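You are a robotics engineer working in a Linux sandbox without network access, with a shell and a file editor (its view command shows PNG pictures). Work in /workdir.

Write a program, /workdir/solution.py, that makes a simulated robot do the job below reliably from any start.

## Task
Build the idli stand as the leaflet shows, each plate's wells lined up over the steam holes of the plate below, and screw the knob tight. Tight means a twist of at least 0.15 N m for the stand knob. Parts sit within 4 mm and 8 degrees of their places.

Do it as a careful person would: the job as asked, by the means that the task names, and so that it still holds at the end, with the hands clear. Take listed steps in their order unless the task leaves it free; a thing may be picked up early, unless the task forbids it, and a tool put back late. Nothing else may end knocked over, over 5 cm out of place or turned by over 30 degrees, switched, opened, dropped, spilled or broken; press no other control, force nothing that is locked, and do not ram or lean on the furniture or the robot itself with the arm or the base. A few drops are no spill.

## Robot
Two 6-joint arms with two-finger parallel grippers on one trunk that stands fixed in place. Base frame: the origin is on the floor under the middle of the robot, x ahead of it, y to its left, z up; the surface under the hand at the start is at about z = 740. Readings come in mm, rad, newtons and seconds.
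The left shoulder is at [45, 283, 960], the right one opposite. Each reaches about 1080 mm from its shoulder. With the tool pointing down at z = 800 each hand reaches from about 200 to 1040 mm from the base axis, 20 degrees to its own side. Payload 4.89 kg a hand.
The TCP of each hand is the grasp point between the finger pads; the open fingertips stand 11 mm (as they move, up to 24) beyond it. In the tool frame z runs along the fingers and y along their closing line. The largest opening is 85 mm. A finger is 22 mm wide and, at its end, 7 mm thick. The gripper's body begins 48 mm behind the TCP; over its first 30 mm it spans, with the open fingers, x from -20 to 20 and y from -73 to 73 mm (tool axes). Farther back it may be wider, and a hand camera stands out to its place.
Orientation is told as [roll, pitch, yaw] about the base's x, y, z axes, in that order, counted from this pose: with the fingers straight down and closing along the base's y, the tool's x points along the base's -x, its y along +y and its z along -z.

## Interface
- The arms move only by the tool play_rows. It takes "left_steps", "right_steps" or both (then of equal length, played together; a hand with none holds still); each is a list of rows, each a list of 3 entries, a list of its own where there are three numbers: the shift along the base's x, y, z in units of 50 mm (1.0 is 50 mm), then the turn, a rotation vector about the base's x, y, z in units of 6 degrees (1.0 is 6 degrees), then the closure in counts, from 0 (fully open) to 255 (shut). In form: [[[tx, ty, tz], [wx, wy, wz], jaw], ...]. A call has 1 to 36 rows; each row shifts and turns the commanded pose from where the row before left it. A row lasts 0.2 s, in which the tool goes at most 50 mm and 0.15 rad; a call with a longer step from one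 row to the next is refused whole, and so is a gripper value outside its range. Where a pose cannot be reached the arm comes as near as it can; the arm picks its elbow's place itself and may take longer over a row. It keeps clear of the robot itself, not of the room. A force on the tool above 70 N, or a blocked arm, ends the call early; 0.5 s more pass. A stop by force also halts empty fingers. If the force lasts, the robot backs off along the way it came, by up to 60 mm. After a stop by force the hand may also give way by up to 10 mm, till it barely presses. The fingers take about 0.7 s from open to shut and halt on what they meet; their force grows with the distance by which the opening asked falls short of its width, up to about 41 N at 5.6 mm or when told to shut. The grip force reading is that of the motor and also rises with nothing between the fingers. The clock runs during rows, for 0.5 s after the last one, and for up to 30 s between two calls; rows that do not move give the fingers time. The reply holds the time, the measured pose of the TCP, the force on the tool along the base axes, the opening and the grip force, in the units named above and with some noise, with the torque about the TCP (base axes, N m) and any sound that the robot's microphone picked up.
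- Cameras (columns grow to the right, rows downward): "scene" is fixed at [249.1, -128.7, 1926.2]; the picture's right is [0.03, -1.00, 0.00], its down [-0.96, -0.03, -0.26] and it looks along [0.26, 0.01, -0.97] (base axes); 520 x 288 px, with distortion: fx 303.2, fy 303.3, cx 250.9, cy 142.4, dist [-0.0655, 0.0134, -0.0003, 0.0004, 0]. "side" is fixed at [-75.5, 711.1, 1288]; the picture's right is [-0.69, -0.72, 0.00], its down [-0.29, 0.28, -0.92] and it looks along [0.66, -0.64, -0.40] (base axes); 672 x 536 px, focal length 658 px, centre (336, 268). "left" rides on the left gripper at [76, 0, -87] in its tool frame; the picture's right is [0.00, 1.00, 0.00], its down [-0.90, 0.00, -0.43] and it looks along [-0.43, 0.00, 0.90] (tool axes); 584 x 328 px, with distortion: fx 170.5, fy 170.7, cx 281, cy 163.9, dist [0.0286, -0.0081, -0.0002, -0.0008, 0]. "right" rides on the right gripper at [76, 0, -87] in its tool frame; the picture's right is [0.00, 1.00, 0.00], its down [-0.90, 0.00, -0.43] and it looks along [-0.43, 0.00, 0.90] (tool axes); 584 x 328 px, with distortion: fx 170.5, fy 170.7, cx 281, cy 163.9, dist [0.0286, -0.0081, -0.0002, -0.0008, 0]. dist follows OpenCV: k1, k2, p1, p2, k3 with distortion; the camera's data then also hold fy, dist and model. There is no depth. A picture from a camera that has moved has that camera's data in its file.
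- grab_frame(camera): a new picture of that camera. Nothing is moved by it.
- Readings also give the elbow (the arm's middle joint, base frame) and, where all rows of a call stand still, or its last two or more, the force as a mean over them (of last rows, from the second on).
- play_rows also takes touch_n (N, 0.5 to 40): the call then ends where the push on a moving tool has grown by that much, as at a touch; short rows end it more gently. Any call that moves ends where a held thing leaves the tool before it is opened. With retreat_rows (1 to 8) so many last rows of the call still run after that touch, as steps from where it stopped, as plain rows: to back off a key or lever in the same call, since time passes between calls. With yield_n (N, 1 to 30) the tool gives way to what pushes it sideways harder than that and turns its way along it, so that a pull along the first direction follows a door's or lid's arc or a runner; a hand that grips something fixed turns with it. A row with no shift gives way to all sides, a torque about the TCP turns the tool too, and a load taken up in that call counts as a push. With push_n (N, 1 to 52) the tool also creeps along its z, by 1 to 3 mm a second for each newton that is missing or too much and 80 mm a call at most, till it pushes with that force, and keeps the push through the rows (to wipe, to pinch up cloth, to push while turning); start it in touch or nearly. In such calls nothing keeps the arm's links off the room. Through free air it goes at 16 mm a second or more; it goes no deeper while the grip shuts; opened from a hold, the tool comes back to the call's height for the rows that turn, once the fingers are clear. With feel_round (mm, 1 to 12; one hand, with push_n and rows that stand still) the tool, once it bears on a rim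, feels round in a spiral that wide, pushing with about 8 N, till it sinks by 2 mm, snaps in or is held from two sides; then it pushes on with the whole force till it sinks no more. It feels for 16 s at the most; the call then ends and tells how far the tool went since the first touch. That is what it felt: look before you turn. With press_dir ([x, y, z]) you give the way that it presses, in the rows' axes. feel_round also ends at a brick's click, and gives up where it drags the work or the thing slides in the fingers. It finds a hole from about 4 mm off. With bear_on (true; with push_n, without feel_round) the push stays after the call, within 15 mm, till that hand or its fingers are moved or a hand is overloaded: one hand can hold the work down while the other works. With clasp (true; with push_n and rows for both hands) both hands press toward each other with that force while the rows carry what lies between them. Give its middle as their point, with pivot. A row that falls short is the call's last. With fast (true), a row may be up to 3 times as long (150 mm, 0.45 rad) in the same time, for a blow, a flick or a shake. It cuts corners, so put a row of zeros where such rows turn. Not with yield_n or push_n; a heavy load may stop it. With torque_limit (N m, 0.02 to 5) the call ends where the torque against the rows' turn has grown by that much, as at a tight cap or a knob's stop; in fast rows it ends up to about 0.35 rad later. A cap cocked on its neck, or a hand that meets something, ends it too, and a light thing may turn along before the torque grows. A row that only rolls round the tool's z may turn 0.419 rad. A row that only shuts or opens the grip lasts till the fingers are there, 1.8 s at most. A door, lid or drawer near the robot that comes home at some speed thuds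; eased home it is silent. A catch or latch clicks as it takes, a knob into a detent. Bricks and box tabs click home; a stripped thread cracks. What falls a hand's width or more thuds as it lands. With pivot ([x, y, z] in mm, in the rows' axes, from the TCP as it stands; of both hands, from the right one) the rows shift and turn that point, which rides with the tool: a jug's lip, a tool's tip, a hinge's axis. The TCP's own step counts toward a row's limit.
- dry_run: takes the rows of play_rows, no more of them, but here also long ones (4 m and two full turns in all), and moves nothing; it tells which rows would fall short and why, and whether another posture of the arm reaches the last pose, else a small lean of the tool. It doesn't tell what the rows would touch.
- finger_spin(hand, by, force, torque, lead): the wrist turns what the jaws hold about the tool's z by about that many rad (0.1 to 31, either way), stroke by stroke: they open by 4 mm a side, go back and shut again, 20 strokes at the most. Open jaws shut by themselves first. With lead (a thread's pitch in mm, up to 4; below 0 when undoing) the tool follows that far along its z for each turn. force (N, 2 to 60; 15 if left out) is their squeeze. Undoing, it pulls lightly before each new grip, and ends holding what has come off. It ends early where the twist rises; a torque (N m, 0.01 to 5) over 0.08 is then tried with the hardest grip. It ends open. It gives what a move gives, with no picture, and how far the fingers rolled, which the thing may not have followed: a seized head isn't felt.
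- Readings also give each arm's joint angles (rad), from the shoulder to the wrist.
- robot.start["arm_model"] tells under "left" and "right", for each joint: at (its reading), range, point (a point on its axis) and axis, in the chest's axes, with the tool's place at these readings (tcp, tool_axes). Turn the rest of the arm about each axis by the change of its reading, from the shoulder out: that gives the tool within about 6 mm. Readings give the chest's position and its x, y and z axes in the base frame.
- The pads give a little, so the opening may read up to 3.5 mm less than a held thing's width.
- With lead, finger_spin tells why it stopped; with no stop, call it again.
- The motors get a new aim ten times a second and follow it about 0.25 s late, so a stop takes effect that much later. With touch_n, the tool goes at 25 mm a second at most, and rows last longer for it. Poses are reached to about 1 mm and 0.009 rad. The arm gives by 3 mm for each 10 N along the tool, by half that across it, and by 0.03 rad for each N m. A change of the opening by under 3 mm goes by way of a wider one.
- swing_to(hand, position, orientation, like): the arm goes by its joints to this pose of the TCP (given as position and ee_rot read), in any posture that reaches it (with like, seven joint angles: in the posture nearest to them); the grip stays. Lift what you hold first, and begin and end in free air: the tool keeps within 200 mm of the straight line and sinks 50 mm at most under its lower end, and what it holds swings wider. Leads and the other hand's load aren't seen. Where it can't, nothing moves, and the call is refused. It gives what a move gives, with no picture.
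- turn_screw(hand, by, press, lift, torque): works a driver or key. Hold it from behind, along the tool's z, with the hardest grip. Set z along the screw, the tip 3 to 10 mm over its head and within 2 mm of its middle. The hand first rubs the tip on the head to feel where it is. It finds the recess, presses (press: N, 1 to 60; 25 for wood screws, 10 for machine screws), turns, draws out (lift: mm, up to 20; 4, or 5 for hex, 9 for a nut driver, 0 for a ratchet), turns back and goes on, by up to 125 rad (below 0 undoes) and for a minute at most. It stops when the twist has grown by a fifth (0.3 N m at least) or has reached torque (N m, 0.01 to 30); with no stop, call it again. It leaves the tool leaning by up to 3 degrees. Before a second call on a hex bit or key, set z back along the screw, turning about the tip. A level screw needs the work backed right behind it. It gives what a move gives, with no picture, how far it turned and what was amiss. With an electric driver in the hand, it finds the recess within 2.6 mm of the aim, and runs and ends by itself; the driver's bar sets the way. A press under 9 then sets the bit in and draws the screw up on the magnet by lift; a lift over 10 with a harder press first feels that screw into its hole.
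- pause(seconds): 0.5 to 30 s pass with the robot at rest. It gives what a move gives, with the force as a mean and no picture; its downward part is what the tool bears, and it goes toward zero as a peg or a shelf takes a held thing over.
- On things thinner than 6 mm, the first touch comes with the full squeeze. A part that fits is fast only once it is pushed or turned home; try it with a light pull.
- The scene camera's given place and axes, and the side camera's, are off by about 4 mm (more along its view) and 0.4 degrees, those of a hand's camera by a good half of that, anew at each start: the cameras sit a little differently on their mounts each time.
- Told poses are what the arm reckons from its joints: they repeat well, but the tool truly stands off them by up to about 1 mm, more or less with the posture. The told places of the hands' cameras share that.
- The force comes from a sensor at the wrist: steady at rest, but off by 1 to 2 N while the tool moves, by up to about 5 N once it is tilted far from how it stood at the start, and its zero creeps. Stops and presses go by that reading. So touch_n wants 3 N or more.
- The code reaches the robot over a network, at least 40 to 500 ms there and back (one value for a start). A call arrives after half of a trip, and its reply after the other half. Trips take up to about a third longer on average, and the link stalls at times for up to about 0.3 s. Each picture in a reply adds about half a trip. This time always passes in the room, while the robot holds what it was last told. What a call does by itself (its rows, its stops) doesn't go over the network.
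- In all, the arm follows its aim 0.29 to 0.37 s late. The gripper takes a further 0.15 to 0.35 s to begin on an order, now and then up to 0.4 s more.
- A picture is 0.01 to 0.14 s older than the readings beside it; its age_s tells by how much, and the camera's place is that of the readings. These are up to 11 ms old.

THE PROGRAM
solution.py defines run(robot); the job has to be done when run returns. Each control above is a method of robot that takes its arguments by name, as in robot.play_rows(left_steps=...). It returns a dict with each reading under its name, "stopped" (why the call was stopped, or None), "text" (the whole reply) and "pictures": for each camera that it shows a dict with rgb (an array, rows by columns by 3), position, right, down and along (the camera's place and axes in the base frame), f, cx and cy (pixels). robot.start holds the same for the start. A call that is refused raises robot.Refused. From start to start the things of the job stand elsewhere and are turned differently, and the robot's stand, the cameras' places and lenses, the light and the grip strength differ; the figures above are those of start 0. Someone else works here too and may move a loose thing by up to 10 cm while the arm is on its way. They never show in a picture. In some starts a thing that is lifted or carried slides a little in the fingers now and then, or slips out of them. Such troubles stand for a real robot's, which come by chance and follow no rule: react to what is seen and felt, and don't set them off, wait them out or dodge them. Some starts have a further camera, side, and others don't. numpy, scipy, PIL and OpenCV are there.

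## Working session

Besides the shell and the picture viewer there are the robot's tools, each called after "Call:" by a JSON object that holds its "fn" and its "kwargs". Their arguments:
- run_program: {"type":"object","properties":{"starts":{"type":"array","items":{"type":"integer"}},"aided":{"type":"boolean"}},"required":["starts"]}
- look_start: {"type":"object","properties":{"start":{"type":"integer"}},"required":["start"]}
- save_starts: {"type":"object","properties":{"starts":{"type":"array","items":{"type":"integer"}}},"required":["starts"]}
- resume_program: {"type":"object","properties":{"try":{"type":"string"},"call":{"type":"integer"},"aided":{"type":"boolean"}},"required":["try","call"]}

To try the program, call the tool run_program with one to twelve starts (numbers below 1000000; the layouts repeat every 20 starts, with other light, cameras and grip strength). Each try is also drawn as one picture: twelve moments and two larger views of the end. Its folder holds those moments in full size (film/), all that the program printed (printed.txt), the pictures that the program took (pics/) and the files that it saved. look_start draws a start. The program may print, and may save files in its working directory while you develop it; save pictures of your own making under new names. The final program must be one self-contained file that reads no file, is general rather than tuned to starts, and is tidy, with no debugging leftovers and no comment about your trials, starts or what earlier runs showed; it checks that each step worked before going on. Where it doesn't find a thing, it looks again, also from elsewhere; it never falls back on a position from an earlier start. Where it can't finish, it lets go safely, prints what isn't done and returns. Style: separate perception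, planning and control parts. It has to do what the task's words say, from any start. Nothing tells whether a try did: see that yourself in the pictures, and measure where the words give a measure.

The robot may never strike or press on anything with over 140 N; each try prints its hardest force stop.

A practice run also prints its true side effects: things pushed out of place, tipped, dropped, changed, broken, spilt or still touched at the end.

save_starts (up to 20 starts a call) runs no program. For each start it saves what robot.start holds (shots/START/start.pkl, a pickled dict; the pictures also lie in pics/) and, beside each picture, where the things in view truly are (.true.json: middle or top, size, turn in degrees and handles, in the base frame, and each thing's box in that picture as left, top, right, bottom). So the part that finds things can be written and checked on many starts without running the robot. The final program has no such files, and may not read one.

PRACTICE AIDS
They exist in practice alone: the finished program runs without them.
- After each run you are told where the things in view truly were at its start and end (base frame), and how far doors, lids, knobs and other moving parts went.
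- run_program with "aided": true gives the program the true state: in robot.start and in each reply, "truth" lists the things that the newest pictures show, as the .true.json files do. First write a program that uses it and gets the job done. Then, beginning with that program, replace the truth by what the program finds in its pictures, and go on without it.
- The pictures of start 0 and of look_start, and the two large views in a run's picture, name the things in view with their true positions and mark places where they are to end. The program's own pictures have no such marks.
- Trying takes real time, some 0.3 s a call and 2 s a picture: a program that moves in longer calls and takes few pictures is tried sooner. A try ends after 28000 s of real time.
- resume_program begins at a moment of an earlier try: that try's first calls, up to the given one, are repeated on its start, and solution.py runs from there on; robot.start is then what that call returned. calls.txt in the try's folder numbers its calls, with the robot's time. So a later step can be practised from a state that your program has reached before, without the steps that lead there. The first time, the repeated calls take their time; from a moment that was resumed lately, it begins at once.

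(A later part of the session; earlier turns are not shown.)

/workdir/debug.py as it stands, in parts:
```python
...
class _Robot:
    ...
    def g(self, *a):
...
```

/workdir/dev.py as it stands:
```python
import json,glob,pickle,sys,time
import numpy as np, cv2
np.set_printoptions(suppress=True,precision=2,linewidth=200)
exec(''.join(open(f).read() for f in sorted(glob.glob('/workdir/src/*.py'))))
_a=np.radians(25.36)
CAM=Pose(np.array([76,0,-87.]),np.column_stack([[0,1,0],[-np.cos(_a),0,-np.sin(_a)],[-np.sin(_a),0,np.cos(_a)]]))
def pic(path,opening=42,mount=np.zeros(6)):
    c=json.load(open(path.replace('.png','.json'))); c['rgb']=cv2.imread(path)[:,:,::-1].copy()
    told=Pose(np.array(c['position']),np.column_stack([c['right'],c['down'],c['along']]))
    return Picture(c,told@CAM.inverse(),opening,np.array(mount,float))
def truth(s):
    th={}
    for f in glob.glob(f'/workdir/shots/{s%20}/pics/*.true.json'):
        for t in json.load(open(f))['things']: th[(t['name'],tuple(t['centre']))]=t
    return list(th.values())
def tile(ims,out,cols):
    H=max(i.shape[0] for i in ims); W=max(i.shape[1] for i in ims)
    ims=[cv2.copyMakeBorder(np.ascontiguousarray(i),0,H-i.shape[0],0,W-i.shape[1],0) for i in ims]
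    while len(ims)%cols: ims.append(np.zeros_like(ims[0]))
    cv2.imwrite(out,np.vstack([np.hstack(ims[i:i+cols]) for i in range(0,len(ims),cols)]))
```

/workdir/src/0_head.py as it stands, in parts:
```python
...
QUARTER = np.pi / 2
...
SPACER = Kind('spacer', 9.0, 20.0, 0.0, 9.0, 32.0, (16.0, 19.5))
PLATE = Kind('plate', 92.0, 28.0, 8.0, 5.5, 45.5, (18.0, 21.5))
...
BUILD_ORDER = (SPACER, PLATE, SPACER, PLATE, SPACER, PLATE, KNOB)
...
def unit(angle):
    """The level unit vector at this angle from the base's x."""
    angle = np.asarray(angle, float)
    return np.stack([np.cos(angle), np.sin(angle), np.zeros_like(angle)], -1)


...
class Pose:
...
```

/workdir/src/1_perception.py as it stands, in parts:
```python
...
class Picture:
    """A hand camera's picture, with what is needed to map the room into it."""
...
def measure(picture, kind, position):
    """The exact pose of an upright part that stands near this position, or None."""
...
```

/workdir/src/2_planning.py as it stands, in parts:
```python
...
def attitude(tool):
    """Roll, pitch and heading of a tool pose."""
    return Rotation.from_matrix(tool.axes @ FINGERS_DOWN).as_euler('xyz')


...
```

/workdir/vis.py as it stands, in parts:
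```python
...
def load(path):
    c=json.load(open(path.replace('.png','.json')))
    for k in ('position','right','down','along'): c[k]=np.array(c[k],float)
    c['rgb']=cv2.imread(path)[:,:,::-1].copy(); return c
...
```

```bash
cd /workdir; wc -l src/*; cut -c1-230 runs/012_start20/log.txt | sed -n 1,150p
```

```text
  122 src/0_head.py
  320 src/1_perception.py
  312 src/2_planning.py
  104 src/3_control.py
  486 src/4_job.py
 1344 total
  0    0.0  survey r
  2    2.2   pic 0
  4    4.1   pic 1
  6    5.8   pic 2
  9   10.5   pic 3
 11   12.4   pic 4
 13   14.1   pic 5
 13   14.1    = (array([ 182., -760.]), array([1026.,  532.])) (array([ 810., -412.,  740.]), np.float64(0.0)) foot[ 419.6 -174.4  740. ]y0.0 plate[687.   98.8 740. ]y0.0 plate[ 650.7 -278.8  740. ]y0.0 plate[767.8 369.5 740. ]y0.
 13   14.1  calibrate l left
 16   24.7   . l 14 {'touch_n': 3.5} [617.9, 444.0, 763.8] F [0.4, 0.3, 1.0] Mz 0.0 o 0.0 q6 0.002 stopped in row 9 (left hand): the force on the tool changed by as much as was asked; the commanded pose now lies on the row's line 
 20   30.3   pic 6
 22   33.8   pic 7
 24   37.1   pic 8
 26   40.0   pic 9
 28   43.4   pic 10
 28   43.4    = table 739.2 mount [ 1.   1.7 -1.3] [ 0.9  0.9 -1.6]
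 28   43.4  calibrate l right
 32   55.0   . r 14 {'touch_n': 3.5} [726.3, -128.5, 763.8] F [1.0, 0.0, 1.1] Mz 0.03 o 0.0 q6 -0.005 stopped in row 8 (right hand): the force on the tool changed by as much as was asked; the commanded pose now lies on the row's l
 36   60.2   pic 11
 38   63.7   pic 12
 40   67.0   pic 13
 42   70.0   pic 14
 44   73.4   pic 15
 44   73.4    = table 739.2 mount [-1.8  1.3 -2.5] [ 0.2  2.2 -1.8]
 44   73.4  fit_next r
 45   73.4   locate r spacer[ 451.1 -370.4  739.2]y0.0 -1.27
 47   80.9    pic 16
 47   80.9     = spacer[ 450.7 -372.5  739.2]y0.0  TRUE [452.0, -372.0, 750.0] y-176.0 t0
 47   80.9   pick r spacer[ 450.7 -372.5  739.2]y0.0 -1.27
 49   83.2    pic 17
 50   85.3    . r 6 {'touch_n': 4} [449.4, -364.0, 771.0] F [2.1, -0.8, 1.9] Mz -0.13 o 41.6 q6 1.34  
 51   87.3    . r 1  [449.3, -364.0, 770.9] F [2.1, -0.4, 1.9] Mz -0.13 o 17.3 q6 1.339  
 52   87.3    pic 18
 52   87.3     = hold [ 8.5  0.  31.7] at [ 451.8 -372.1  739.2] y-0.0 t0.0  TRUE [452.0, -372.0, 750.0] y-178.0 t0 
 54   91.8   check_before_threading r
 55   91.8    pic 19
 55   91.8    find_stand r ..
 55   91.8      = foot[ 420.1 -176.1  739.2]y-24.8  TRUE [421.0, -176.0, 811.0] y-25.0 t0
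 55   91.8     = hold [ 8.5  0.  31.7] at [ 419.5 -173.8  907.2] y44.0 t0.1  TRUE [420.0, -174.0, 918.0] y-134.0 t0 
 55   91.8   thread r 0 -0.50
 58   97.1    . r 9 {'touch_n': 3} [413.0, -171.8, 899.1] F [0.9, -0.7, 1.3] Mz -0.01 o 17.3 q6 0.976  
 59  103.0    . r 25 {'touch_n': 4} [413.5, -172.5, 779.1] F [2.2, -1.0, 1.1] Mz -0.03 o 17.3 q6 0.974 stopped in row 25 (right hand): the force on the tool changed by as much as was asked; the commanded pose now lies on the row's
 59  103.0   let_go r
 60  104.5    . r 1  [413.5, -172.4, 779.1] F [2.2, -0.3, 1.2] Mz -0.08 o 42.5 q6 0.984  
 61  106.7   check_fitted r 0 -0.50
 62  106.7    pic 20
 62  106.7    find_stand r ..
 62  106.7      = foot[ 420.1 -176.1  739.2]y-24.8  TRUE [421.0, -176.0, 811.0] y-25.0 t0
 62  106.7     = 0.009690918532075425  TRUE [421.0, -177.0, 758.0] y-135.0 t0
 62  106.7  fit_next r
 63  106.7   locate r plate[ 651.9 -282.3  739.2]y14.1 0.01
 65  110.3    pic 21
 65  110.3     = plate[ 651.9 -282.4  739.2]y14.1  TRUE [653.0, -282.0, 754.0] y-76.0 t0
 66  110.3   pick r plate[ 651.9 -282.4  739.2]y14.1 0.01
 68  112.7    pic 22
 69  114.9    . r 6 {'touch_n': 4} [645.7, -282.8, 784.7] F [1.5, -0.5, 0.2] Mz 0.03 o 42.5 q6 0.003  
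 70  116.5    . r 1  [645.8, -282.8, 784.5] F [1.5, 0.0, 0.6] Mz -0.03 o 19.3 q6 0.005  
 71  116.5    pic 23
 71  116.5     = hold [17.3  0.2 41.8] at [ 651.9 -282.5  739.6] y16.2 t0.1  TRUE [653.0, -282.0, 754.0] y-74.0 t0 
 73  121.2   check_before_threading r
 74  121.2    pic 24
 74  121.2     = hold [16.7 -1.  41.4] at [ 419.5 -177.4  895.7] y-22.4 t0.6  TRUE [421.0, -177.0, 910.0] y-113.0 t1 (array([0.1, 0.2, 0. ]), np.float64(1.0), np.float64(0.24257425742574257))
 74  121.2   thread r 1 -0.67
 77  126.6    . r 9 {'touch_n': 3} [416.7, -171.2, 903.3] F [1.4, -1.0, 0.5] Mz -0.01 o 19.3 q6 1.253  
 78  131.6    . r 21 {'touch_n': 4} [416.5, -171.4, 804.7] F [1.5, -0.8, 2.3] Mz -0.05 o 19.3 q6 1.253 stopped in row 21 (right hand): the force on the tool changed by as much as was asked; the commanded pose now lies on the row's
 78  131.6   let_go r
 79  133.0    . r 1  [416.4, -171.4, 804.6] F [1.4, -0.7, 1.9] Mz -0.04 o 41.6 q6 1.253  
 80  134.9   check_fitted r 1 -0.67
 81  134.9    pic 25
 81  134.9    find_stand r ..
 81  134.9      = foot[ 420.3 -176.   739.2]y-24.9  TRUE [421.0, -176.0, 811.0] y-25.0 t0
 81  134.9     = -0.1147724475489859  TRUE [421.0, -176.0, 774.0] y-115.0 t0
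 81  134.9  fit_next r
 82  134.9   locate r spacer[ 626.4 -494.2  739.2]y0.0 -0.63
 84  138.6    pic 26
 84  138.6     = spacer[ 626.2 -498.1  739.2]y0.0  TRUE [627.0, -497.0, 750.0] y119.0 t0
 84  138.6   pick r spacer[ 626.2 -498.1  739.2]y0.0 -0.63
 86  140.8    pic 27
 87  143.0    . r 6 {'touch_n': 4} [618.8, -492.1, 771.4] F [1.8, -0.6, 0.8] Mz -0.06 o 41.6 q6 0.288  
 88  144.5    . r 1  [618.8, -492.0, 771.3] F [2.3, -0.6, 1.0] Mz -0.08 o 18.0 q6 0.288  
 89  144.5    pic 28
 89  144.5     = hold [ 7.8  0.  32.6] at [ 626.7 -497.4  739.2] y0.0 t0.0  TRUE [627.0, -497.0, 750.0] y119.0 t0 
 91  149.8   check_before_threading r
 92  149.8    pic 29
 92  149.8    find_stand r ..
 92  149.8      = foot[ 420.3 -176.   739.2]y-24.9  TRUE [421.0, -176.0, 811.0] y-25.0 t0
 92  149.8     = hold [ 7.8  0.  32.6] at [ 420.6 -175.8  906.6] y7.1 t0.3  TRUE [421.0, -176.0, 918.0] y126.0 t0 
 92  149.8   thread r 2 -0.50
 95  155.1    . r 9 {'touch_n': 3} [412.4, -171.8, 899.8] F [1.7, -0.2, 1.4] Mz -0.06 o 18.0 q6 0.981  
 96  159.3    . r 17 {'touch_n': 4} [412.4, -171.9, 819.2] F [2.0, -0.3, 2.2] Mz -0.07 o 17.6 q6 0.981 stopped in row 17 (right hand): the force on the tool changed by as much as was asked; the commanded pose now lies on the row's
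 96  159.3   let_go r
 97  160.7    . r 1  [412.4, -171.9, 819.1] F [1.7, -0.6, 1.2] Mz -0.06 o 41.6 q6 0.981  
 98  162.7   check_fitted r 2 -0.50
 99  162.7    pic 30
 99  162.7    find_stand r ..
 99  162.7      = foot[ 420.4 -175.9  739.2]y-24.9  TRUE [421.0, -176.0, 811.0] y-25.0 t0
 99  162.7     = -0.040635479989474255  TRUE [421.0, -176.0, 798.0] y126.0 t0
 99  162.7  fit_next r
103  171.3   pic 31
103  171.3   find_stand l ..
103  171.3     = foot[ 422.  -175.   739.2]y-25.0  TRUE [421.0, -176.0, 811.0] y-25.0 t0
103  171.3   locate l plate[687.   98.8 739.2]y0.0 -0.02
105  174.5    pic 32
105  174.5     = plate[688.2  99.8 739.2]y-37.8  TRUE [688.0, 98.0, 754.0] y-128.0 t0
106  174.5   locate l plate[688.2  99.8 739.2]y-37.8 -0.28
108  176.3    pic 33
108  176.3     = plate[688.4  99.7 739.2]y-37.8  TRUE [688.0, 98.0, 754.0] y-128.0 t0
108  176.3   pick l plate[688.4  99.7 739.2]y-37.8 -0.28
110  178.6    pic 34
111  180.7    . l 6 {'touch_n': 4} [683.5, 100.5, 785.1] F [-0.9, 0.2, 0.6] Mz 0.01 o 41.9 q6 0.002  
112  182.3    . l 1  [683.5, 100.6, 785.0] F [-0.4, 0.7, 0.9] Mz -0.04 o 19.3 q6 0.0  
113  182.3    pic 35
113  182.3     = hold [18.6  1.4 42.5] at [688.9 100.7 738.9] y-36.4 t0.1  TRUE [688.0, 99.0, 754.0] y-127.0 t0 
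115  187.6   check_before_threading l
116  187.6    pic 36
116  187.6    !! the stand is not where it was
116  187.6   !! the stand is not where it was
116  187.6  recover l
116  187.6   set_down l [688.4  99.7 739.2] -0.28
119  195.1    . l 8 {'touch_n': 3.5} [683.9, 100.4, 785.1] F [-0.3, -0.5, 0.2] Mz 0.0 o 19.3 q6 0.003 stopped in row 8 (left hand): the force on the tool changed by as much as was asked; the commanded pose now lies on the row's li
119  195.1    let_go l
120  196.7     . l 1  [683.4, 100.7, 785.1] F [-0.4, -0.4, 0.2] Mz 0.05 o 41.6 q6 0.002  
121  198.9  fit_next l
124  202.4   pic 37
124  202.4   find_stand l ..
124  202.4     = foot[ 422.  -174.6  739.2]y-25.0  TRUE [421.0, -176.0, 811.0] y-25.0 t0
124  202.4   locate l plate[688.4  99.7 739.2]y-36.0 -0.28
126  205.5    pic 38
126  205.5     = plate[688.8 100.4 739.2]y-35.7  TRUE [688.0, 99.0, 754.0] y-126.0 t0
127  205.5   pick l plate[688.8 100.4 739.2]y-35.7 -0.28
129  208.0    pic 39
130  210.1    . l 6 {'touch_n': 4} [682.9, 101.3, 784.8] F [-1.0, 0.8, 0.3] Mz -0.01 o 41.6 q6 0.0  
131  211.7    . l 1  [682.8, 101.3, 784.7] F [-0.6, 1.1, 0.5] Mz 0.01 o 19.3 q6 0.003  
132  211.7    pic 40
132  211.7     = hold [18.   1.2 42.5] at [688.5 100.8 738.9] y-35.3 t0.1  TRUE [688.0, 99.0, 754.0] y-125.0 t0 
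134  217.0   check_before_threading l
135  217.0    pic 41
135  217.0     = hold [18.5  1.  42.3] at [ 421.8 -173.6  893.7] y-69.5 t0.4  TRUE [421.0, -175.0, 909.0] y-160.0 t0 (array([ 0. , -0.5,  0. ]), np.float64(1.0), np.float64(0.125))
135  217.0   thread l 3 5.40
138  222.2    . l 9 {'touch_n': 3} [418.2, -171.8, 905.2] F [-0.4, 0.0, -1.1] Mz 0.02 o 19.3 q6 -0.054  
139  223.4    . l 13 {'touch_n': 4} [418.0, -171.9, 900.9] F [0.2, 0.5, -1.9] Mz -0.05 o 19.3 q6 -0.054 stopped in row 3 (left hand): the force on the tool changed by as much as was asked; the commanded pose now lies on the row's 
139  223.4    !! the plate came to rest 55.8 mm over its seat
139  223.4   !! the plate came to rest 55.8 mm over its seat
139  223.4  recover l
139  223.4   set_down l [688.8 100.4 739.2] -0.28
143  232.1    . l 8 {'touch_n': 3.5} [684.5, 102.3, 784.8] F [-1.3, 0.2, 0.2] Mz -0.03 o 19.3 q6 -0.003 stopped in row 8 (left hand): the force on the tool changed by as much as was asked; the commanded pose now lies on the row's 
143  232.1    let_go l
144  233.5     . l 1  [684.5, 102.3, 784.8] F [-0.8, 0.1, 0.2] Mz 0.02 o 41.6 q6 -0.003  
145  235.7  fit_next l
148  239.2   pic 42
```

```bash
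cd /workdir; grep -v -E "pic [0-9]+$|let_go|find_stand|\. [lr] 1  " runs/012_start20/log.txt | cut -c1-200 | awk '$1>=145 && $1<=200 || $1>330' | head -120
```

```text
145  235.7  fit_next l
148  239.2     = foot[ 422.  -174.8  739.2]y-25.0  TRUE [421.0, -176.0, 811.0] y-25.0 t0
148  239.2   locate l plate[688.8 100.4 739.2]y-35.5 -0.28
150  242.4     = plate[690.7 102.  739.2]y-35.2  TRUE [690.0, 101.0, 754.0] y-125.0 t0
151  242.4   pick l plate[690.7 102.  739.2]y-35.2 -0.28
154  246.9    . l 6 {'touch_n': 4} [685.1, 104.6, 785.3] F [-0.8, 0.5, -0.3] Mz 0.0 o 41.6 q6 -0.003  
156  249.0     = hold [17.5  1.3 42.9] at [691.3 104.2 738.9] y-34.8 t0.1  TRUE [691.0, 103.0, 754.0] y-125.0 t0 
158  254.3   check_before_threading l
159  254.3     = hold [18.2  1.4 42.7] at [ 421.8 -173.   893.7] y-69.2 t0.7  TRUE [421.0, -175.0, 909.0] y-159.0 t0 (array([ 0.1, -0.2,  0. ]), np.float64(1.0), np.float64(0.13333333333333333))
159  254.3   thread l 3 5.40
162  259.6    . l 9 {'touch_n': 3} [417.7, -171.5, 905.7] F [0.1, 0.3, -1.2] Mz -0.02 o 19.3 q6 -0.07  
163  263.1    . l 13 {'touch_n': 4} [418.0, -171.6, 844.7] F [-0.5, 0.3, 1.0] Mz 0.01 o 19.3 q6 -0.07 stopped in row 13 (left hand): the force on the tool changed by as much as was asked; the commande
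165  266.2   check_fitted l 3 5.40
166  266.2      = foot[ 422.  -174.9  739.2]y-25.3  TRUE [421.0, -176.0, 811.0] y-25.0 t0
166  266.2     = -0.3099954019532455  TRUE [421.0, -177.0, 814.0] y-160.0 t0
166  266.2  fit_next l
168  271.2   locate r spacer[ 465.1 -578.4  739.2]y0.0 -1.47
170  275.3     = spacer[ 464.9 -583.   739.2]y0.0  TRUE [466.0, -582.0, 750.0] y72.0 t0
170  275.3   pick r spacer[ 464.9 -583.   739.2]y0.0 -1.47
173  279.7    . r 6 {'touch_n': 4} [462.7, -573.1, 770.0] F [1.6, -0.6, 1.3] Mz -0.08 o 41.6 q6 0.97  
175  281.2     = hold [ 6.5  0.  31.8] at [ 463.6 -583.1  739.2] y-0.0 t0.0  TRUE [464.0, -582.0, 750.0] y71.0 t0 
177  286.7   check_before_threading r
178  286.7      = foot[ 420.1 -176.6  739.2]y-25.2  TRUE [421.0, -176.0, 811.0] y-25.0 t0
178  286.7     = hold [ 6.5  0.  31.8] at [ 421.9 -174.8  907.3] y55.7 t0.2  TRUE [421.0, -174.0, 918.0] y126.0 t0 
178  286.7   thread r 4 -0.50
181  291.6    . r 9 {'touch_n': 3} [412.0, -171.4, 909.4] F [2.8, -0.8, 1.0] Mz -0.03 o 17.6 q6 0.977 stopped in row 7 (right hand): the force on the tool changed by as much as was asked; the commande
182  313.1    . r 3 {'push_n': 8, 'feel_round': 4, 'press_dir': [0, 0, -1]} [412.4, -171.9, 857.1] F [-0.7, 1.2, 11.1] Mz -0.06 o 17.3 q6 0.977  {'the right tool went since the first touch': '[0.6, 0.
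184  317.1   check_fitted r 4 -0.50
185  317.1      = foot[ 419.4 -176.   739.2]y-28.3  TRUE [420.0, -176.0, 811.0] y-27.0 t0
185  317.1     = -3.0885159758068266  TRUE [421.0, -176.0, 838.0] y119.0 t0
185  317.1  fit_next r
189  325.4     = foot[ 421.  -174.6  739.2]y-28.4  TRUE [420.0, -176.0, 811.0] y-27.0 t0
189  325.4   locate l plate[769.5 371.5 739.2]y-10.1 -0.14
191  329.9     = plate[769.6 371.7 739.2]y-10.1  TRUE [769.0, 370.0, 754.0] y170.0 t0
192  329.9   pick l plate[769.6 371.7 739.2]y-10.1 -0.14
195  334.4    . l 6 {'touch_n': 4} [765.8, 372.5, 785.0] F [-0.7, 0.6, 0.3] Mz -0.03 o 41.6 q6 -0.284  
197  336.0     = hold [19.9  1.3 41.7] at [769.6 373.1 738.9] y-9.8 t0.1  TRUE [769.0, 372.0, 754.0] y170.0 t0 
199  342.7   check_before_threading l
200  342.7    !! the stand is not where it was
200  342.7   !! the stand is not where it was
200  342.7  recover l
200  342.7   set_down l [769.6 371.7 739.2] -0.14
332  588.0   check_before_threading l
333  588.0     = hold [16.8  1.3 43. ] at [ 420.9 -174.6  893.1] y-28.2 t0.2  TRUE [421.0, -176.0, 908.0] y152.0 t0 (array([-0.2, -0.2,  0. ]), np.float64(1.0), np.float64(0.13333333333333333))
333  588.0   thread l 5 -0.49
336  592.6    . l 9 {'touch_n': 3} [414.8, -172.3, 916.6] F [-0.5, 0.5, -1.7] Mz -0.01 o 18.7 q6 0.36 stopped in row 7 (left hand): the force on the tool changed by as much as was asked; the commanded
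337  612.2    . l 3 {'push_n': 8, 'feel_round': 4, 'press_dir': [0, 0, -1]} [414.7, -172.2, 884.5] F [-5.1, 1.1, 6.8] Mz -0.03 o 18.7 q6 0.367  {'the left tool went since the first touch': '[0.2, 0.2,
339  616.0   check_fitted l 5 -0.49
340  616.0      = foot[ 421.4 -174.4  739.2]y-27.9  TRUE [420.0, -176.0, 811.0] y-25.0 t0
340  616.0     = 0.4841792503358417  TRUE [421.0, -176.0, 854.0] y152.0 t0
340  616.0  fit_next l
341  616.0   locate l knob[818.9 -72.8 739.2]y0.0 -0.43
343  619.5     = knob[819.8 -74.5 739.2]y0.0  TRUE [819.0, -76.0, 753.0] y-137.0 t0
343  619.5   pick l knob[819.8 -74.5 739.2]y0.0 -0.43
345  621.7    !! the knob is no longer under the hand
345  621.7   !! the knob is no longer under the hand
345  621.7  recover l
347  625.4  fit_next l
348  625.4   locate l knob[819.8 -74.5 739.2]y0.0 -0.43
350  626.7     = knob[820.  -74.8 739.2]y0.0  TRUE [819.0, -76.0, 753.0] y-137.0 t0
350  626.7   pick l knob[820.  -74.8 739.2]y0.0 -0.43
352  629.1    !! the knob is no longer under the hand
352  629.1   !! the knob is no longer under the hand
352  629.1  recover l
354  632.8  fit_next l
355  632.8   locate l knob[820.  -74.8 739.2]y0.0 -0.43
357  634.2     = knob[820.2 -74.4 739.2]y0.0  TRUE [819.0, -76.0, 753.0] y-137.0 t0
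357  634.2   pick l knob[820.2 -74.4 739.2]y0.0 -0.43
359  636.6    !! the knob is no longer under the hand
359  636.6   !! the knob is no longer under the hand
359  636.6  recover l
361  640.3  fit_next l
362  640.3   locate l knob[820.2 -74.4 739.2]y0.0 -0.43
364  641.6     = knob[819.9 -74.5 739.2]y0.0  TRUE [819.0, -76.0, 753.0] y-137.0 t0
364  641.6   pick l knob[819.9 -74.5 739.2]y0.0 -0.43
366  644.3    !! the knob is no longer under the hand
366  644.3   !! the knob is no longer under the hand
366  644.3  recover l
368  648.0  fit_next l
369  648.0   locate l knob[819.9 -74.5 739.2]y0.0 -0.43
371  649.3     = knob[820.  -74.7 739.2]y0.0  TRUE [819.0, -76.0, 753.0] y-137.0 t0
371  649.3   pick l knob[820.  -74.7 739.2]y0.0 -0.43
373  651.9    !! the knob is no longer under the hand
373  651.9   !! the knob is no longer under the hand
373  651.9  recover l
375  655.4  fit_next l
376  655.4   locate l knob[820.  -74.7 739.2]y0.0 -0.43
378  656.7     = knob[819.9 -74.7 739.2]y-0.0  TRUE [819.0, -76.0, 753.0] y-137.0 t0
378  656.7   pick l knob[819.9 -74.7 739.2]y-0.0 -0.43
380  659.4    !! the knob is no longer under the hand
380  659.4   !! the knob is no longer under the hand
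380  659.4  recover l
382  663.1  fit_next l
383  663.1   locate l knob[819.9 -74.7 739.2]y-0.0 -0.43
385  664.4     = knob[820.2 -74.4 739.2]y-0.0  TRUE [819.0, -76.0, 753.0] y-137.0 t0
385  664.4   pick l knob[820.2 -74.4 739.2]y-0.0 -0.43
388  669.1    . l 6 {'touch_n': 4} [814.1, -70.7, 770.9] F [-1.0, 0.7, 0.1] Mz -0.01 o 48.4 q6 -0.009  
390  671.4     = hold [ 9.5  0.  30.6] at [820.5 -73.7 739.2] y0.0 t0.0  TRUE [820.0, -74.0, 754.0] y-138.0 t0 
392  676.9   check_before_threading l
393  676.9      = foot[ 421.2 -174.2  739.2]y-27.9  TRUE [420.0, -176.0, 811.0] y-25.0 t0
393  676.9     = hold [ 9.5  0.  30.6] at [ 421.  -174.1  906.1] y-23.0 t0.4  TRUE [421.0, -174.0, 920.0] y-161.0 t1 
393  676.9   thread l 6 -0.83
395  680.1    . l 9 {'touch_n': 3} [416.5, -169.5, 910.7] F [-1.4, 0.1, 0.6] Mz 0.0 o 28.4 q6 -0.005 stopped in row 5 (left hand): the force on the tool changed by as much as was asked; the commanded 
396  698.0    . l 3 {'push_n': 8, 'feel_round': 4, 'press_dir': [0, 0, -1]} [417.4, -169.3, 903.9] F [3.5, -1.8, 8.0] Mz 0.05 o 28.4 q6 -0.026  {'the left tool went since the first touch': '[1.2, 0.0,
398  701.8   check_fitted l 6 -0.83
399  701.8      = foot[ 423.4 -174.   739.2]y-29.7  TRUE [422.0, -175.0, 811.0] y-27.0 t0
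399  701.8     = -1.7910841736863146  TRUE [422.0, -175.0, 887.0] y-162.0 t0
399  701.8  tighten l
402  709.9     = foot[ 421.9 -175.1  739.2]y-29.6  TRUE [422.0, -175.0, 811.0] y-27.0 t0
404  713.6   . r 7 {'touch_n': 4} [422.7, -176.0, 897.2] F [0.7, 0.2, -0.5] Mz 0.03 o 43.6 q6 0.003  
407  723.0   . r 22 {'push_n': 8, 'torque_limit': 0.18} [422.6, -175.4, 896.7] F [-0.6, -0.7, 8.1] Mz 0.02 o 28.8 q6 2.749  
412  736.4   . r 23 {'push_n': 8, 'torque_limit': 0.18} [422.3, -175.3, 897.9] F [-1.3, -0.7, 7.8] Mz 0.02 o 28.4 q6 2.744  
417  749.6   . r 22 {'push_n': 8, 'torque_limit': 0.18} [422.5, -175.3, 897.1] F [-1.3, -0.9, 8.1] Mz 0.05 o 28.8 q6 2.744  
422  762.6   . r 22 {'push_n': 8, 'torque_limit': 0.18} [422.9, -175.2, 897.1] F [1.6, 1.9, 7.2] Mz 0.06 o 28.8 q6 2.749  
427  776.3   . r 22 {'push_n': 8, 'torque_limit': 0.18} [422.8, -175.2, 897.3] F [-1.0, -0.9, 7.6] Mz 0.02 o 28.8 q6 2.747  
432  792.4   . r 36 {'push_n': 20, 'torque_limit': 0.18} [422.4, -175.4, 897.5] F [-3.4, -2.3, 19.0] Mz 0.02 o 28.4 q6 0.122  
433  799.8   . r 33 {'push_n': 20, 'torque_limit': 0.18} [422.9, -174.9, 897.2] F [-3.7, -2.0, 21.8] Mz 0.03 o 28.4 q6 2.752  
438  816.5   . r 36 {'push_n': 20, 'torque_limit': 0.18} [422.1, -175.6, 893.3] F [-4.2, -1.7, 20.8] Mz 0.04 o 28.4 q6 0.113  
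439  824.8   . r 33 {'push_n': 20, 'torque_limit': 0.18} [422.7, -175.0, 892.6] F [-0.4, 0.5, 0.2] Mz -0.15 o 28.4 q6 2.367 stopped in row 29 (right hand): the torque grew by the amount asked; the com
440  826.1   . r 3 {'push_n': 30} [422.7, -175.0, 892.6] F [-6.4, -2.6, 28.4] Mz 0.24 o 28.4 q6 2.386  
```

```bash
cd /workdir; grep -v -E "let_go|find_stand|\. [lr] 1  " runs/012_start22/log.txt | cut -c1-200 | awk '$1>=25 && $1<=175' | head -125
```

```text
 26   38.8   pic 9
 28   42.1   pic 10
 28   42.1    = table 738.8 mount [-0.3  0.9  0.4] [ 0.1  1.5 -0.7]
 28   42.1  calibrate l right
 32   52.7   . r 14 {'touch_n': 3.5} [472.0, -308.8, 763.9] F [0.0, 0.3, 1.3] Mz 0.0 o 0.0 q6 0.0 stopped in row 8 (right hand): the force on the tool changed by as much as was asked; the commanded po
 36   58.1   pic 11
 38   61.6   pic 12
 40   64.9   pic 13
 42   67.8   pic 14
 44   71.2   pic 15
 44   71.2    = table 739.3 mount [-0.6 -0.1  4.4] [0.2 1.3 0.8]
 44   71.2  fit_next r
 45   71.2   locate r spacer[ 839.2 -222.9  739.3]y0.0 -0.44
 47   77.5    pic 16
 47   77.5     = spacer[ 844.3 -225.   739.3]y0.0  TRUE [842.0, -226.0, 750.0] y160.0 t0
 47   77.5   pick r spacer[ 844.3 -225.   739.3]y0.0 -0.44
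 49   79.7    pic 17
 50   81.8    . r 6 {'touch_n': 4} [837.6, -220.3, 770.7] F [-0.6, 0.5, -0.1] Mz -0.01 o 41.5 q6 0.55  
 52   83.5    pic 18
 52   83.5     = hold [ 8.7  0.  31.2] at [ 844.9 -223.8  739.3] y0.0 t0.0  TRUE [844.0, -223.0, 750.0] y158.0 t0 
 54   88.0   check_before_threading r
 55   88.0    pic 19
 55   88.0      = foot[754.7  -9.1 739.3]y9.0  TRUE [753.0, -10.0, 811.0] y-81.0 t0
 55   88.0     = hold [ 8.7  0.  31.2] at [750.8  -5.9 907. ] y46.6 t0.1  TRUE [749.0, -7.0, 918.0] y-155.0 t0 
 55   88.0   thread r 0 0.37
 58   93.1    . r 9 {'touch_n': 3} [746.9, -11.6, 899.5] F [-0.9, 0.2, -1.1] Mz -0.04 o 17.2 q6 -0.007  
 59   98.9    . r 25 {'touch_n': 4} [747.5, -11.7, 782.2] F [-1.5, 0.3, -1.8] Mz -0.08 o 17.2 q6 -0.007 stopped in row 25 (right hand): the force on the tool changed by as much as was asked; the comma
 59   98.9    !! the spacer came to rest 3.6 mm over its seat
 59   98.9   !! the spacer came to rest 3.6 mm over its seat
 59   98.9  recover r
 59   98.9   set_down r [ 844.3 -225.   739.3] -0.44
 63  107.7    . r 8 {'touch_n': 3.5} [836.1, -221.4, 770.5] F [-0.3, 0.7, 0.1] Mz -0.03 o 17.2 q6 0.543 stopped in row 8 (right hand): the force on the tool changed by as much as was asked; the comman
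 65  111.6  fit_next r
 66  111.6   locate r spacer[ 844.3 -225.   739.3]y0.3 -0.45
 68  113.8    pic 20
 68  113.8     = spacer[ 843.8 -223.5  739.3]y0.0  TRUE [842.0, -224.0, 750.0] y158.0 t0
 68  113.8   pick r spacer[ 843.8 -223.5  739.3]y0.0 -0.45
 70  116.1    pic 21
 71  118.2    . r 6 {'touch_n': 4} [835.7, -219.3, 770.9] F [-0.6, 0.8, -0.1] Mz -0.04 o 41.5 q6 0.557  
 73  120.3    pic 22
 73  120.3     = hold [ 7.7  0.  32.1] at [ 843.9 -223.3  739.3] y-0.0 t0.0  TRUE [843.0, -223.0, 750.0] y157.0 t0 
 75  124.7   check_before_threading r
 76  124.7    pic 23
 76  124.7      = foot[755.   -8.5 739.3]y8.9  TRUE [753.0, -10.0, 811.0] y-81.0 t0
 76  124.7     = hold [ 7.7  0.  32.1] at [754.7  -8.9 907.4] y46.8 t0.2  TRUE [754.0, -9.0, 918.0] y-157.0 t0 
 76  124.7   thread r 0 0.37
 78  128.8    . r 9 {'touch_n': 3} [746.4, -12.2, 899.5] F [-1.1, 0.3, -1.2] Mz -0.05 o 17.2 q6 0.0  
 79  134.6    . r 25 {'touch_n': 4} [747.0, -11.3, 781.7] F [-1.8, 0.7, -1.2] Mz -0.09 o 17.2 q6 0.002 stopped in row 25 (right hand): the force on the tool changed by as much as was asked; the comman
 81  138.3   check_fitted r 0 0.37
 82  138.3    pic 24
 82  138.3      = foot[755.9  -8.5 739.3]y9.0  TRUE [754.0, -9.0, 811.0] y-81.0 t0
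 82  138.3     = 0.06926970657615664  TRUE [754.0, -9.0, 758.0] y-160.0 t0
 82  138.3  fit_next r
 86  147.8   pic 25
 86  147.8     = foot[754.2  -9.5 739.3]y8.7  TRUE [754.0, -9.0, 811.0] y-81.0 t0
 86  147.8   locate l plate[793.7 189.5 739.3]y-0.6 -0.39
 88  150.1    pic 26
 88  150.1     = plate[793.9 189.7 739.3]y-0.5  TRUE [794.0, 190.0, 754.0] y-91.0 t0
 89  150.1   pick l plate[793.9 189.7 739.3]y-0.5 -0.39
 91  152.5    pic 27
 92  154.6    . l 6 {'touch_n': 4} [787.8, 191.2, 784.8] F [1.4, 0.0, -1.1] Mz -0.04 o 42.0 q6 -0.265  
 94  156.2    pic 28
 94  156.2     = hold [18.  -0.6 43.2] at [793.3 188.4 738.4] y-0.7 t0.3  TRUE [794.0, 189.0, 754.0] y-91.0 t0 
 96  160.6   check_before_threading l
 97  160.6    pic 29
 97  160.6     = hold [18.1 -0.5 43.1] at [753.4 -10.8 893. ] y6.6 t0.9  TRUE [753.0, -11.0, 909.0] y-83.0 t1 (array([0. , 0.4, 0. ]), np.float64(1.0), np.float64(0.14356435643564355))
 97  160.6   thread l 1 -0.23
100  165.8    . l 9 {'touch_n': 3} [748.5, -6.5, 905.6] F [0.7, 0.4, -1.5] Mz -0.03 o 19.2 q6 0.208  
101  170.9    . l 21 {'touch_n': 4} [749.2, -6.5, 804.7] F [1.1, 0.3, 0.2] Mz -0.06 o 19.2 q6 0.208 stopped in row 21 (left hand): the force on the tool changed by as much as was asked; the commanded 
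103  174.4   check_fitted l 1 -0.23
104  174.4    pic 30
104  174.4      = foot[754.7  -8.6 739.3]y8.6  TRUE [754.0, -9.0, 811.0] y-81.0 t0
104  174.4     = -0.0719438380561024  TRUE [755.0, -9.0, 774.0] y-81.0 t0
104  174.4  fit_next l
106  179.3   locate r spacer[ 605.5 -378.   739.3]y0.0 0.35
108  181.8    pic 31
108  181.8     = spacer[ 606.6 -376.4  739.3]y0.0  TRUE [604.0, -378.0, 750.0] y-179.0 t0
108  181.8   pick r spacer[ 606.6 -376.4  739.3]y0.0 0.35
110  184.0    pic 32
111  186.1    . r 6 {'touch_n': 4} [596.9, -379.4, 771.6] F [-1.4, 0.2, -0.9] Mz -0.05 o 41.5 q6 -0.599  
113  187.6    pic 33
113  187.6     = hold [ 7.   0.  32.9] at [ 606.4 -375.9  739.3] y-0.0 t0.0  TRUE [604.0, -377.0, 750.0] y-179.0 t0 
115  192.8   check_before_threading r
116  192.8    pic 34
116  192.8      = foot[756.3  -8.1 739.3]y8.7  TRUE [754.0, -9.0, 811.0] y-81.0 t0
116  192.8     = hold [ 7.   0.  32.9] at [754.2  -7.2 907.2] y0.9 t0.4  TRUE [752.0, -9.0, 918.0] y-178.0 t0 
116  192.8   thread r 2 0.37
119  198.0    . r 9 {'touch_n': 3} [747.2, -12.1, 899.8] F [-1.4, 0.6, -1.5] Mz -0.09 o 18.0 q6 0.0  
120  202.3    . r 17 {'touch_n': 4} [747.9, -11.9, 819.4] F [-1.3, 0.4, -0.5] Mz -0.05 o 18.0 q6 0.0 stopped in row 17 (right hand): the force on the tool changed by as much as was asked; the commande
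122  205.6   check_fitted r 2 0.37
123  205.6    pic 35
123  205.6      = foot[756.3  -8.  739.3]y8.7  TRUE [754.0, -9.0, 811.0] y-81.0 t0
123  205.6     = -0.008633981535962865  TRUE [755.0, -9.0, 798.0] y-178.0 t0
123  205.6  fit_next r
124  205.6   locate r plate[ 625.8 -234.6  739.3]y15.3 -0.17
126  208.5    pic 36
126  208.5     = plate[ 625.7 -234.6  739.3]y15.3  TRUE [624.0, -235.0, 754.0] y-165.0 t0
127  208.5   pick r plate[ 625.7 -234.6  739.3]y15.3 -0.17
129  211.0    pic 37
130  213.1    . r 6 {'touch_n': 4} [620.3, -234.3, 784.8] F [-0.7, 0.7, -0.6] Mz -0.05 o 42.0 q6 0.286  
132  215.2    pic 38
132  215.2     = hold [18.2  1.2 42.4] at [ 625.7 -234.4  739. ] y15.4 t0.2  TRUE [624.0, -235.0, 754.0] y-165.0 t0 
134  219.9   check_before_threading r
135  219.9    pic 39
135  219.9    !! the stand is not where it was
135  219.9   !! the stand is not where it was
135  219.9  recover r
135  219.9   set_down r [ 625.7 -234.6  739.3] -0.17
138  226.7    . r 8 {'touch_n': 3.5} [620.5, -234.4, 785.0] F [-0.5, 0.6, -0.6] Mz -0.07 o 19.5 q6 0.283 stopped in row 8 (right hand): the force on the tool changed by as much as was asked; the comma
140  230.2  fit_next r
143  233.0   pic 40
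143  233.0     = foot[756.6  -7.8 739.3]y8.7  TRUE [754.0, -9.0, 811.0] y-81.0 t0
143  233.0   locate r plate[ 625.7 -234.6  739.3]y15.5 -0.17
145  235.5    pic 41
145  235.5     = plate[ 626.1 -234.6  739.3]y15.7  TRUE [625.0, -235.0, 754.0] y-164.0 t0
146  235.5   pick r plate[ 626.1 -234.6  739.3]y15.7 -0.17
148  238.0    pic 42
149  240.1    . r 6 {'touch_n': 4} [620.3, -232.6, 784.5] F [-0.8, 0.3, -0.4] Mz -0.02 o 41.5 q6 0.295  
151  241.4    pic 43
151  241.4     = hold [17.5  1.  42.4] at [ 626.3 -232.7  739.1] y15.8 t0.2  TRUE [625.0, -234.0, 754.0] y-164.0 t0 
153  246.1   check_before_threading r
154  246.1    pic 44
154  246.1    !! the stand is not where it was
154  246.1   !! the stand is not where it was
154  246.1  recover r
```

```bash
cd /workdir; cat >> dev.py <<'EOF'
def looks(run):
    f=glob.glob(f'/workdir/runs/{run}*/looks.pkl')[0]; out=[]
    for d in pickle.load(open(f,'rb')):
        data=dict(d['data']); data['rgb']=cv2.imdecode(d['png'],1)
        p=Picture(data,Pose(*d['tool']),d['opening'],d['mount']); p.d=d; out.append(p)
    return out
def show(ps,out='pics/a.png',cols=3,crop=None,scale=1,labels=None):
    ims=[]
    for i,p in enumerate(ps):
        im=getattr(p,'im',None)
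        if im is None: im=p.data['rgb'][:,:,::-1].copy()
        if crop: im=im[crop[1]:crop[3],crop[0]:crop[2]]
        im=cv2.resize(im,None,fx=scale,fy=scale,interpolation=cv2.INTER_CUBIC)
        cv2.putText(im,labels[i] if labels else f"{p.d['n']} {p.d['side'][0]} {p.d['tag'][-26:]}",(4,14),0,0.45,(0,255,255)); ims.append(im)
    tile(ims,out,cols)
EOF
python3 - <<'EOF'
from dev import *
A=looks('012_start20'); B=looks('012_start22')
ps=[A[36],A[41],B[39]]+[p for p in A if p.d['n'] in(345,390,393,399,402)]+[A[19],A[6],A[8],B[-1]]
for p in ps:
    p.im=p.data['rgb'][:,:,::-1].copy(); p.im[cv2.morphologyEx(p.clear,cv2.MORPH_GRADIENT,np.ones((2,2)))>0]=(0,255,0)
show(ps)
EOF
grep -v -E "let_go|find_stand|pic |\. [lr] 1  " runs/012_start22/log.txt | tail -8 | cut -c1-200
```

```text
580  840.9   locate r plate[ 637.7 -211.9  739.3]y28.3 -0.14
582  843.2     = plate[ 638.4 -210.7  739.3]y28.3  TRUE [637.0, -212.0, 754.0] y-152.0 t0
583  843.2   pick r plate[ 638.4 -210.7  739.3]y28.3 -0.13
586  847.8    . r 6 {'touch_n': 4} [632.3, -209.6, 784.8] F [-0.5, 0.5, -0.8] Mz -0.02 o 41.5 q6 0.293  
588  850.0     = hold [17.7  0.9 42.3] at [ 638.2 -209.6  739.2] y28.4 t0.2  TRUE [637.0, -211.0, 754.0] y-152.0 t0 
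590  854.5   check_before_threading r
591  854.5    !! the stand is not where it was
591  854.5   !! the stand is not where it was
```

View /workdir/pics/a.png

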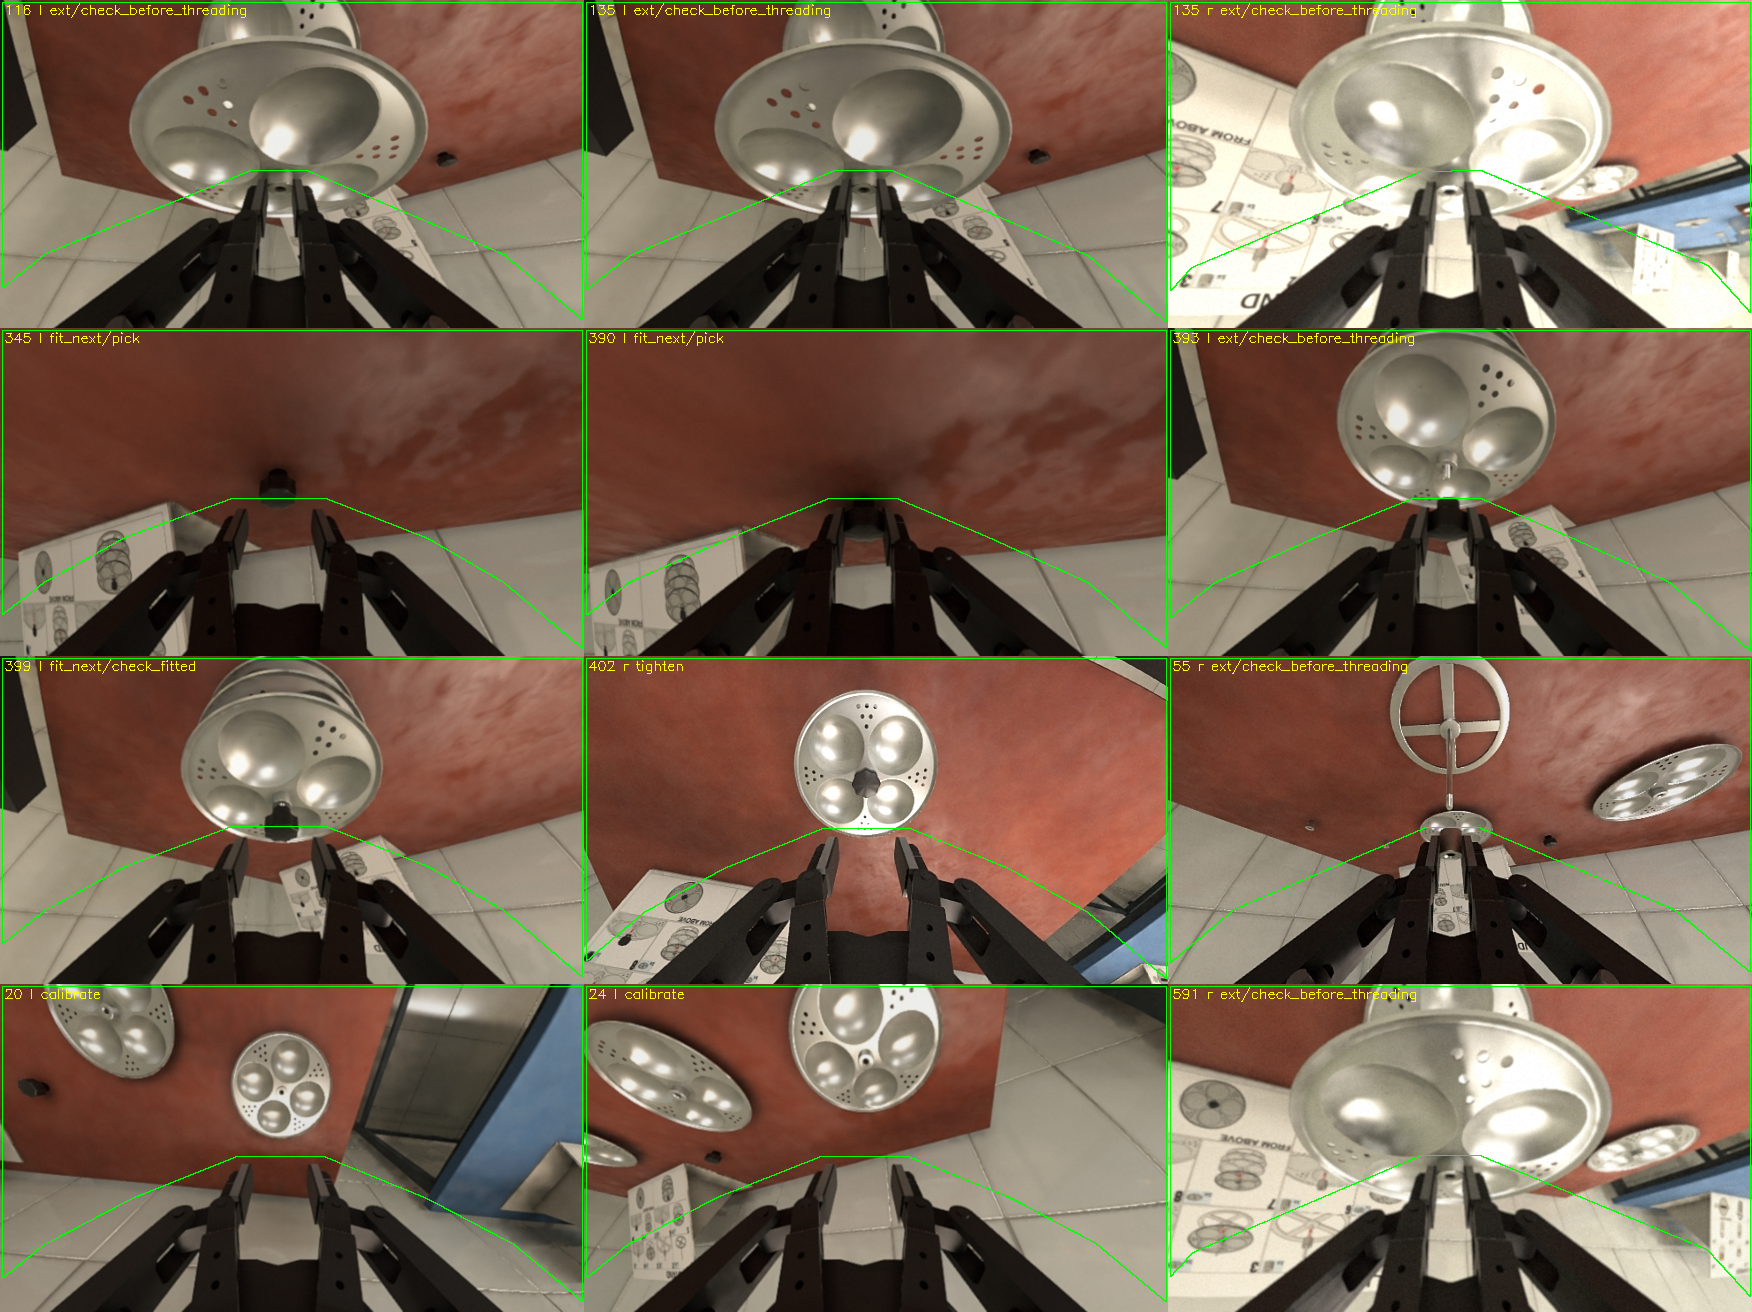

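```bash
cd /workdir; tail -9 runs/012_start20/log.txt | cut -c1-200; cat > t5.py <<'EOF'
from dev import *
for run in ('012_start20','012_start22'):
    A=looks(run)
    for i,p in enumerate(A):
        if p.d['tag'].endswith('locate') and A[i+1].d['tag'].endswith('pick') and BUILD_ORDER[p.d['level']] is SPACER:
            q=A[i+1]; h=attitude(q.tool)[2]; g=q.tool.position+9*unit(h); out=''
            for dz in (0,0.5,1,1.5):
                pos=np.r_[g[:2],p.d['table']+dz]
                a,b=measure(p,SPACER,pos),measure(q,SPACER,pos)
                out+=f' dz{dz}: {(b.position-a.position)@unit(h):.2f},{(b.position-a.position)@unit(h+QUARTER):.2f}'
            print(run,i,out)
ps=[]
for run in ('012_start20','012_start22'):
    ps+=[p for p in looks(run) if p.d['load'] and p.d['load'][0]!='plate' or p.d['tag'].endswith('pick') and p.opening<32 and BUILD_ORDER[p.d['level']] is not PLATE]
show(ps,cols=7,crop=(251,160,311,235),scale=4.2)
EOF
python3 t5.py
```

```text
438  816.5   . r 36 {'push_n': 20, 'torque_limit': 0.18} [422.1, -175.6, 893.3] F [-4.2, -1.7, 20.8] Mz 0.04 o 28.4 q6 0.113  
439  824.8   . r 33 {'push_n': 20, 'torque_limit': 0.18} [422.7, -175.0, 892.6] F [-0.4, 0.5, 0.2] Mz -0.15 o 28.4 q6 2.367 stopped in row 29 (right hand): the torque grew by the amount asked; the com
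440  826.1   . r 3 {'push_n': 30} [422.7, -175.0, 892.6] F [-6.4, -2.6, 28.4] Mz 0.24 o 28.4 q6 2.386  
441  827.5   . r 3 {'push_n': 30} [422.7, -174.9, 892.6] F [-6.2, -2.7, 29.7] Mz 0.18 o 28.4 q6 2.409  
442  828.8   . r 3 {'push_n': 30} [422.7, -174.9, 892.5] F [-6.8, -2.5, 31.2] Mz 0.19 o 28.4 q6 2.44  
443  830.2   . r 3 {'push_n': 30} [422.7, -174.9, 892.5] F [-7.2, -3.6, 30.6] Mz 0.23 o 28.4 q6 2.47  
444  831.5   . r 3 {'push_n': 30} [422.7, -175.0, 892.4] F [-6.5, -2.4, 29.5] Mz 0.25 o 28.4 q6 2.498  
445  832.9   . r 3 {'push_n': 30} [422.8, -174.9, 892.4] F [-6.5, -2.7, 28.5] Mz 0.26 o 28.4 q6 2.525  
446  835.3   . r 1  [422.8, -174.9, 892.4] F [0.3, -0.3, -0.4] Mz 0.0 o 43.6 q6 2.527  
012_start20 16  dz0: 2.59,-0.33 dz0.5: 2.10,-0.34 dz1: 1.66,-0.33 dz1.5: 1.21,-0.35
012_start20 26  dz0: 2.00,-0.17 dz0.5: 1.55,-0.16 dz1: 1.06,-0.19 dz1.5: 0.59,-0.22
012_start20 48  dz0: 2.42,-0.66 dz0.5: 1.97,-0.67 dz1: 1.50,-0.68 dz1.5: 1.03,-0.70
012_start22 16  dz0: 1.10,-0.18 dz0.5: 0.61,-0.15 dz1: 0.19,-0.16 dz1.5: -0.25,-0.14
012_start22 20  dz0: 1.42,0.12 dz0.5: 0.96,0.12 dz1: 0.50,0.13 dz1.5: -0.01,0.14
012_start22 31  dz0: 0.68,-0.17 dz0.5: 0.21,-0.16 dz1: -0.24,-0.16 dz1.5: -0.68,-0.19Traceback (most recent call last):
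  File "/workdir/t5.py", line 14, in <module>
    ps+=[p for p in looks(run) if p.d['load'] and p.d['load'][0]!='plate' or p.d['tag'].endswith('pick') and p.opening<32 and BUILD_ORDER[p.d['level']] is not PLATE]
                                                                                                             ^^^^^^^^^
AttributeError: 'Picture' object has no attribute 'opening'
```

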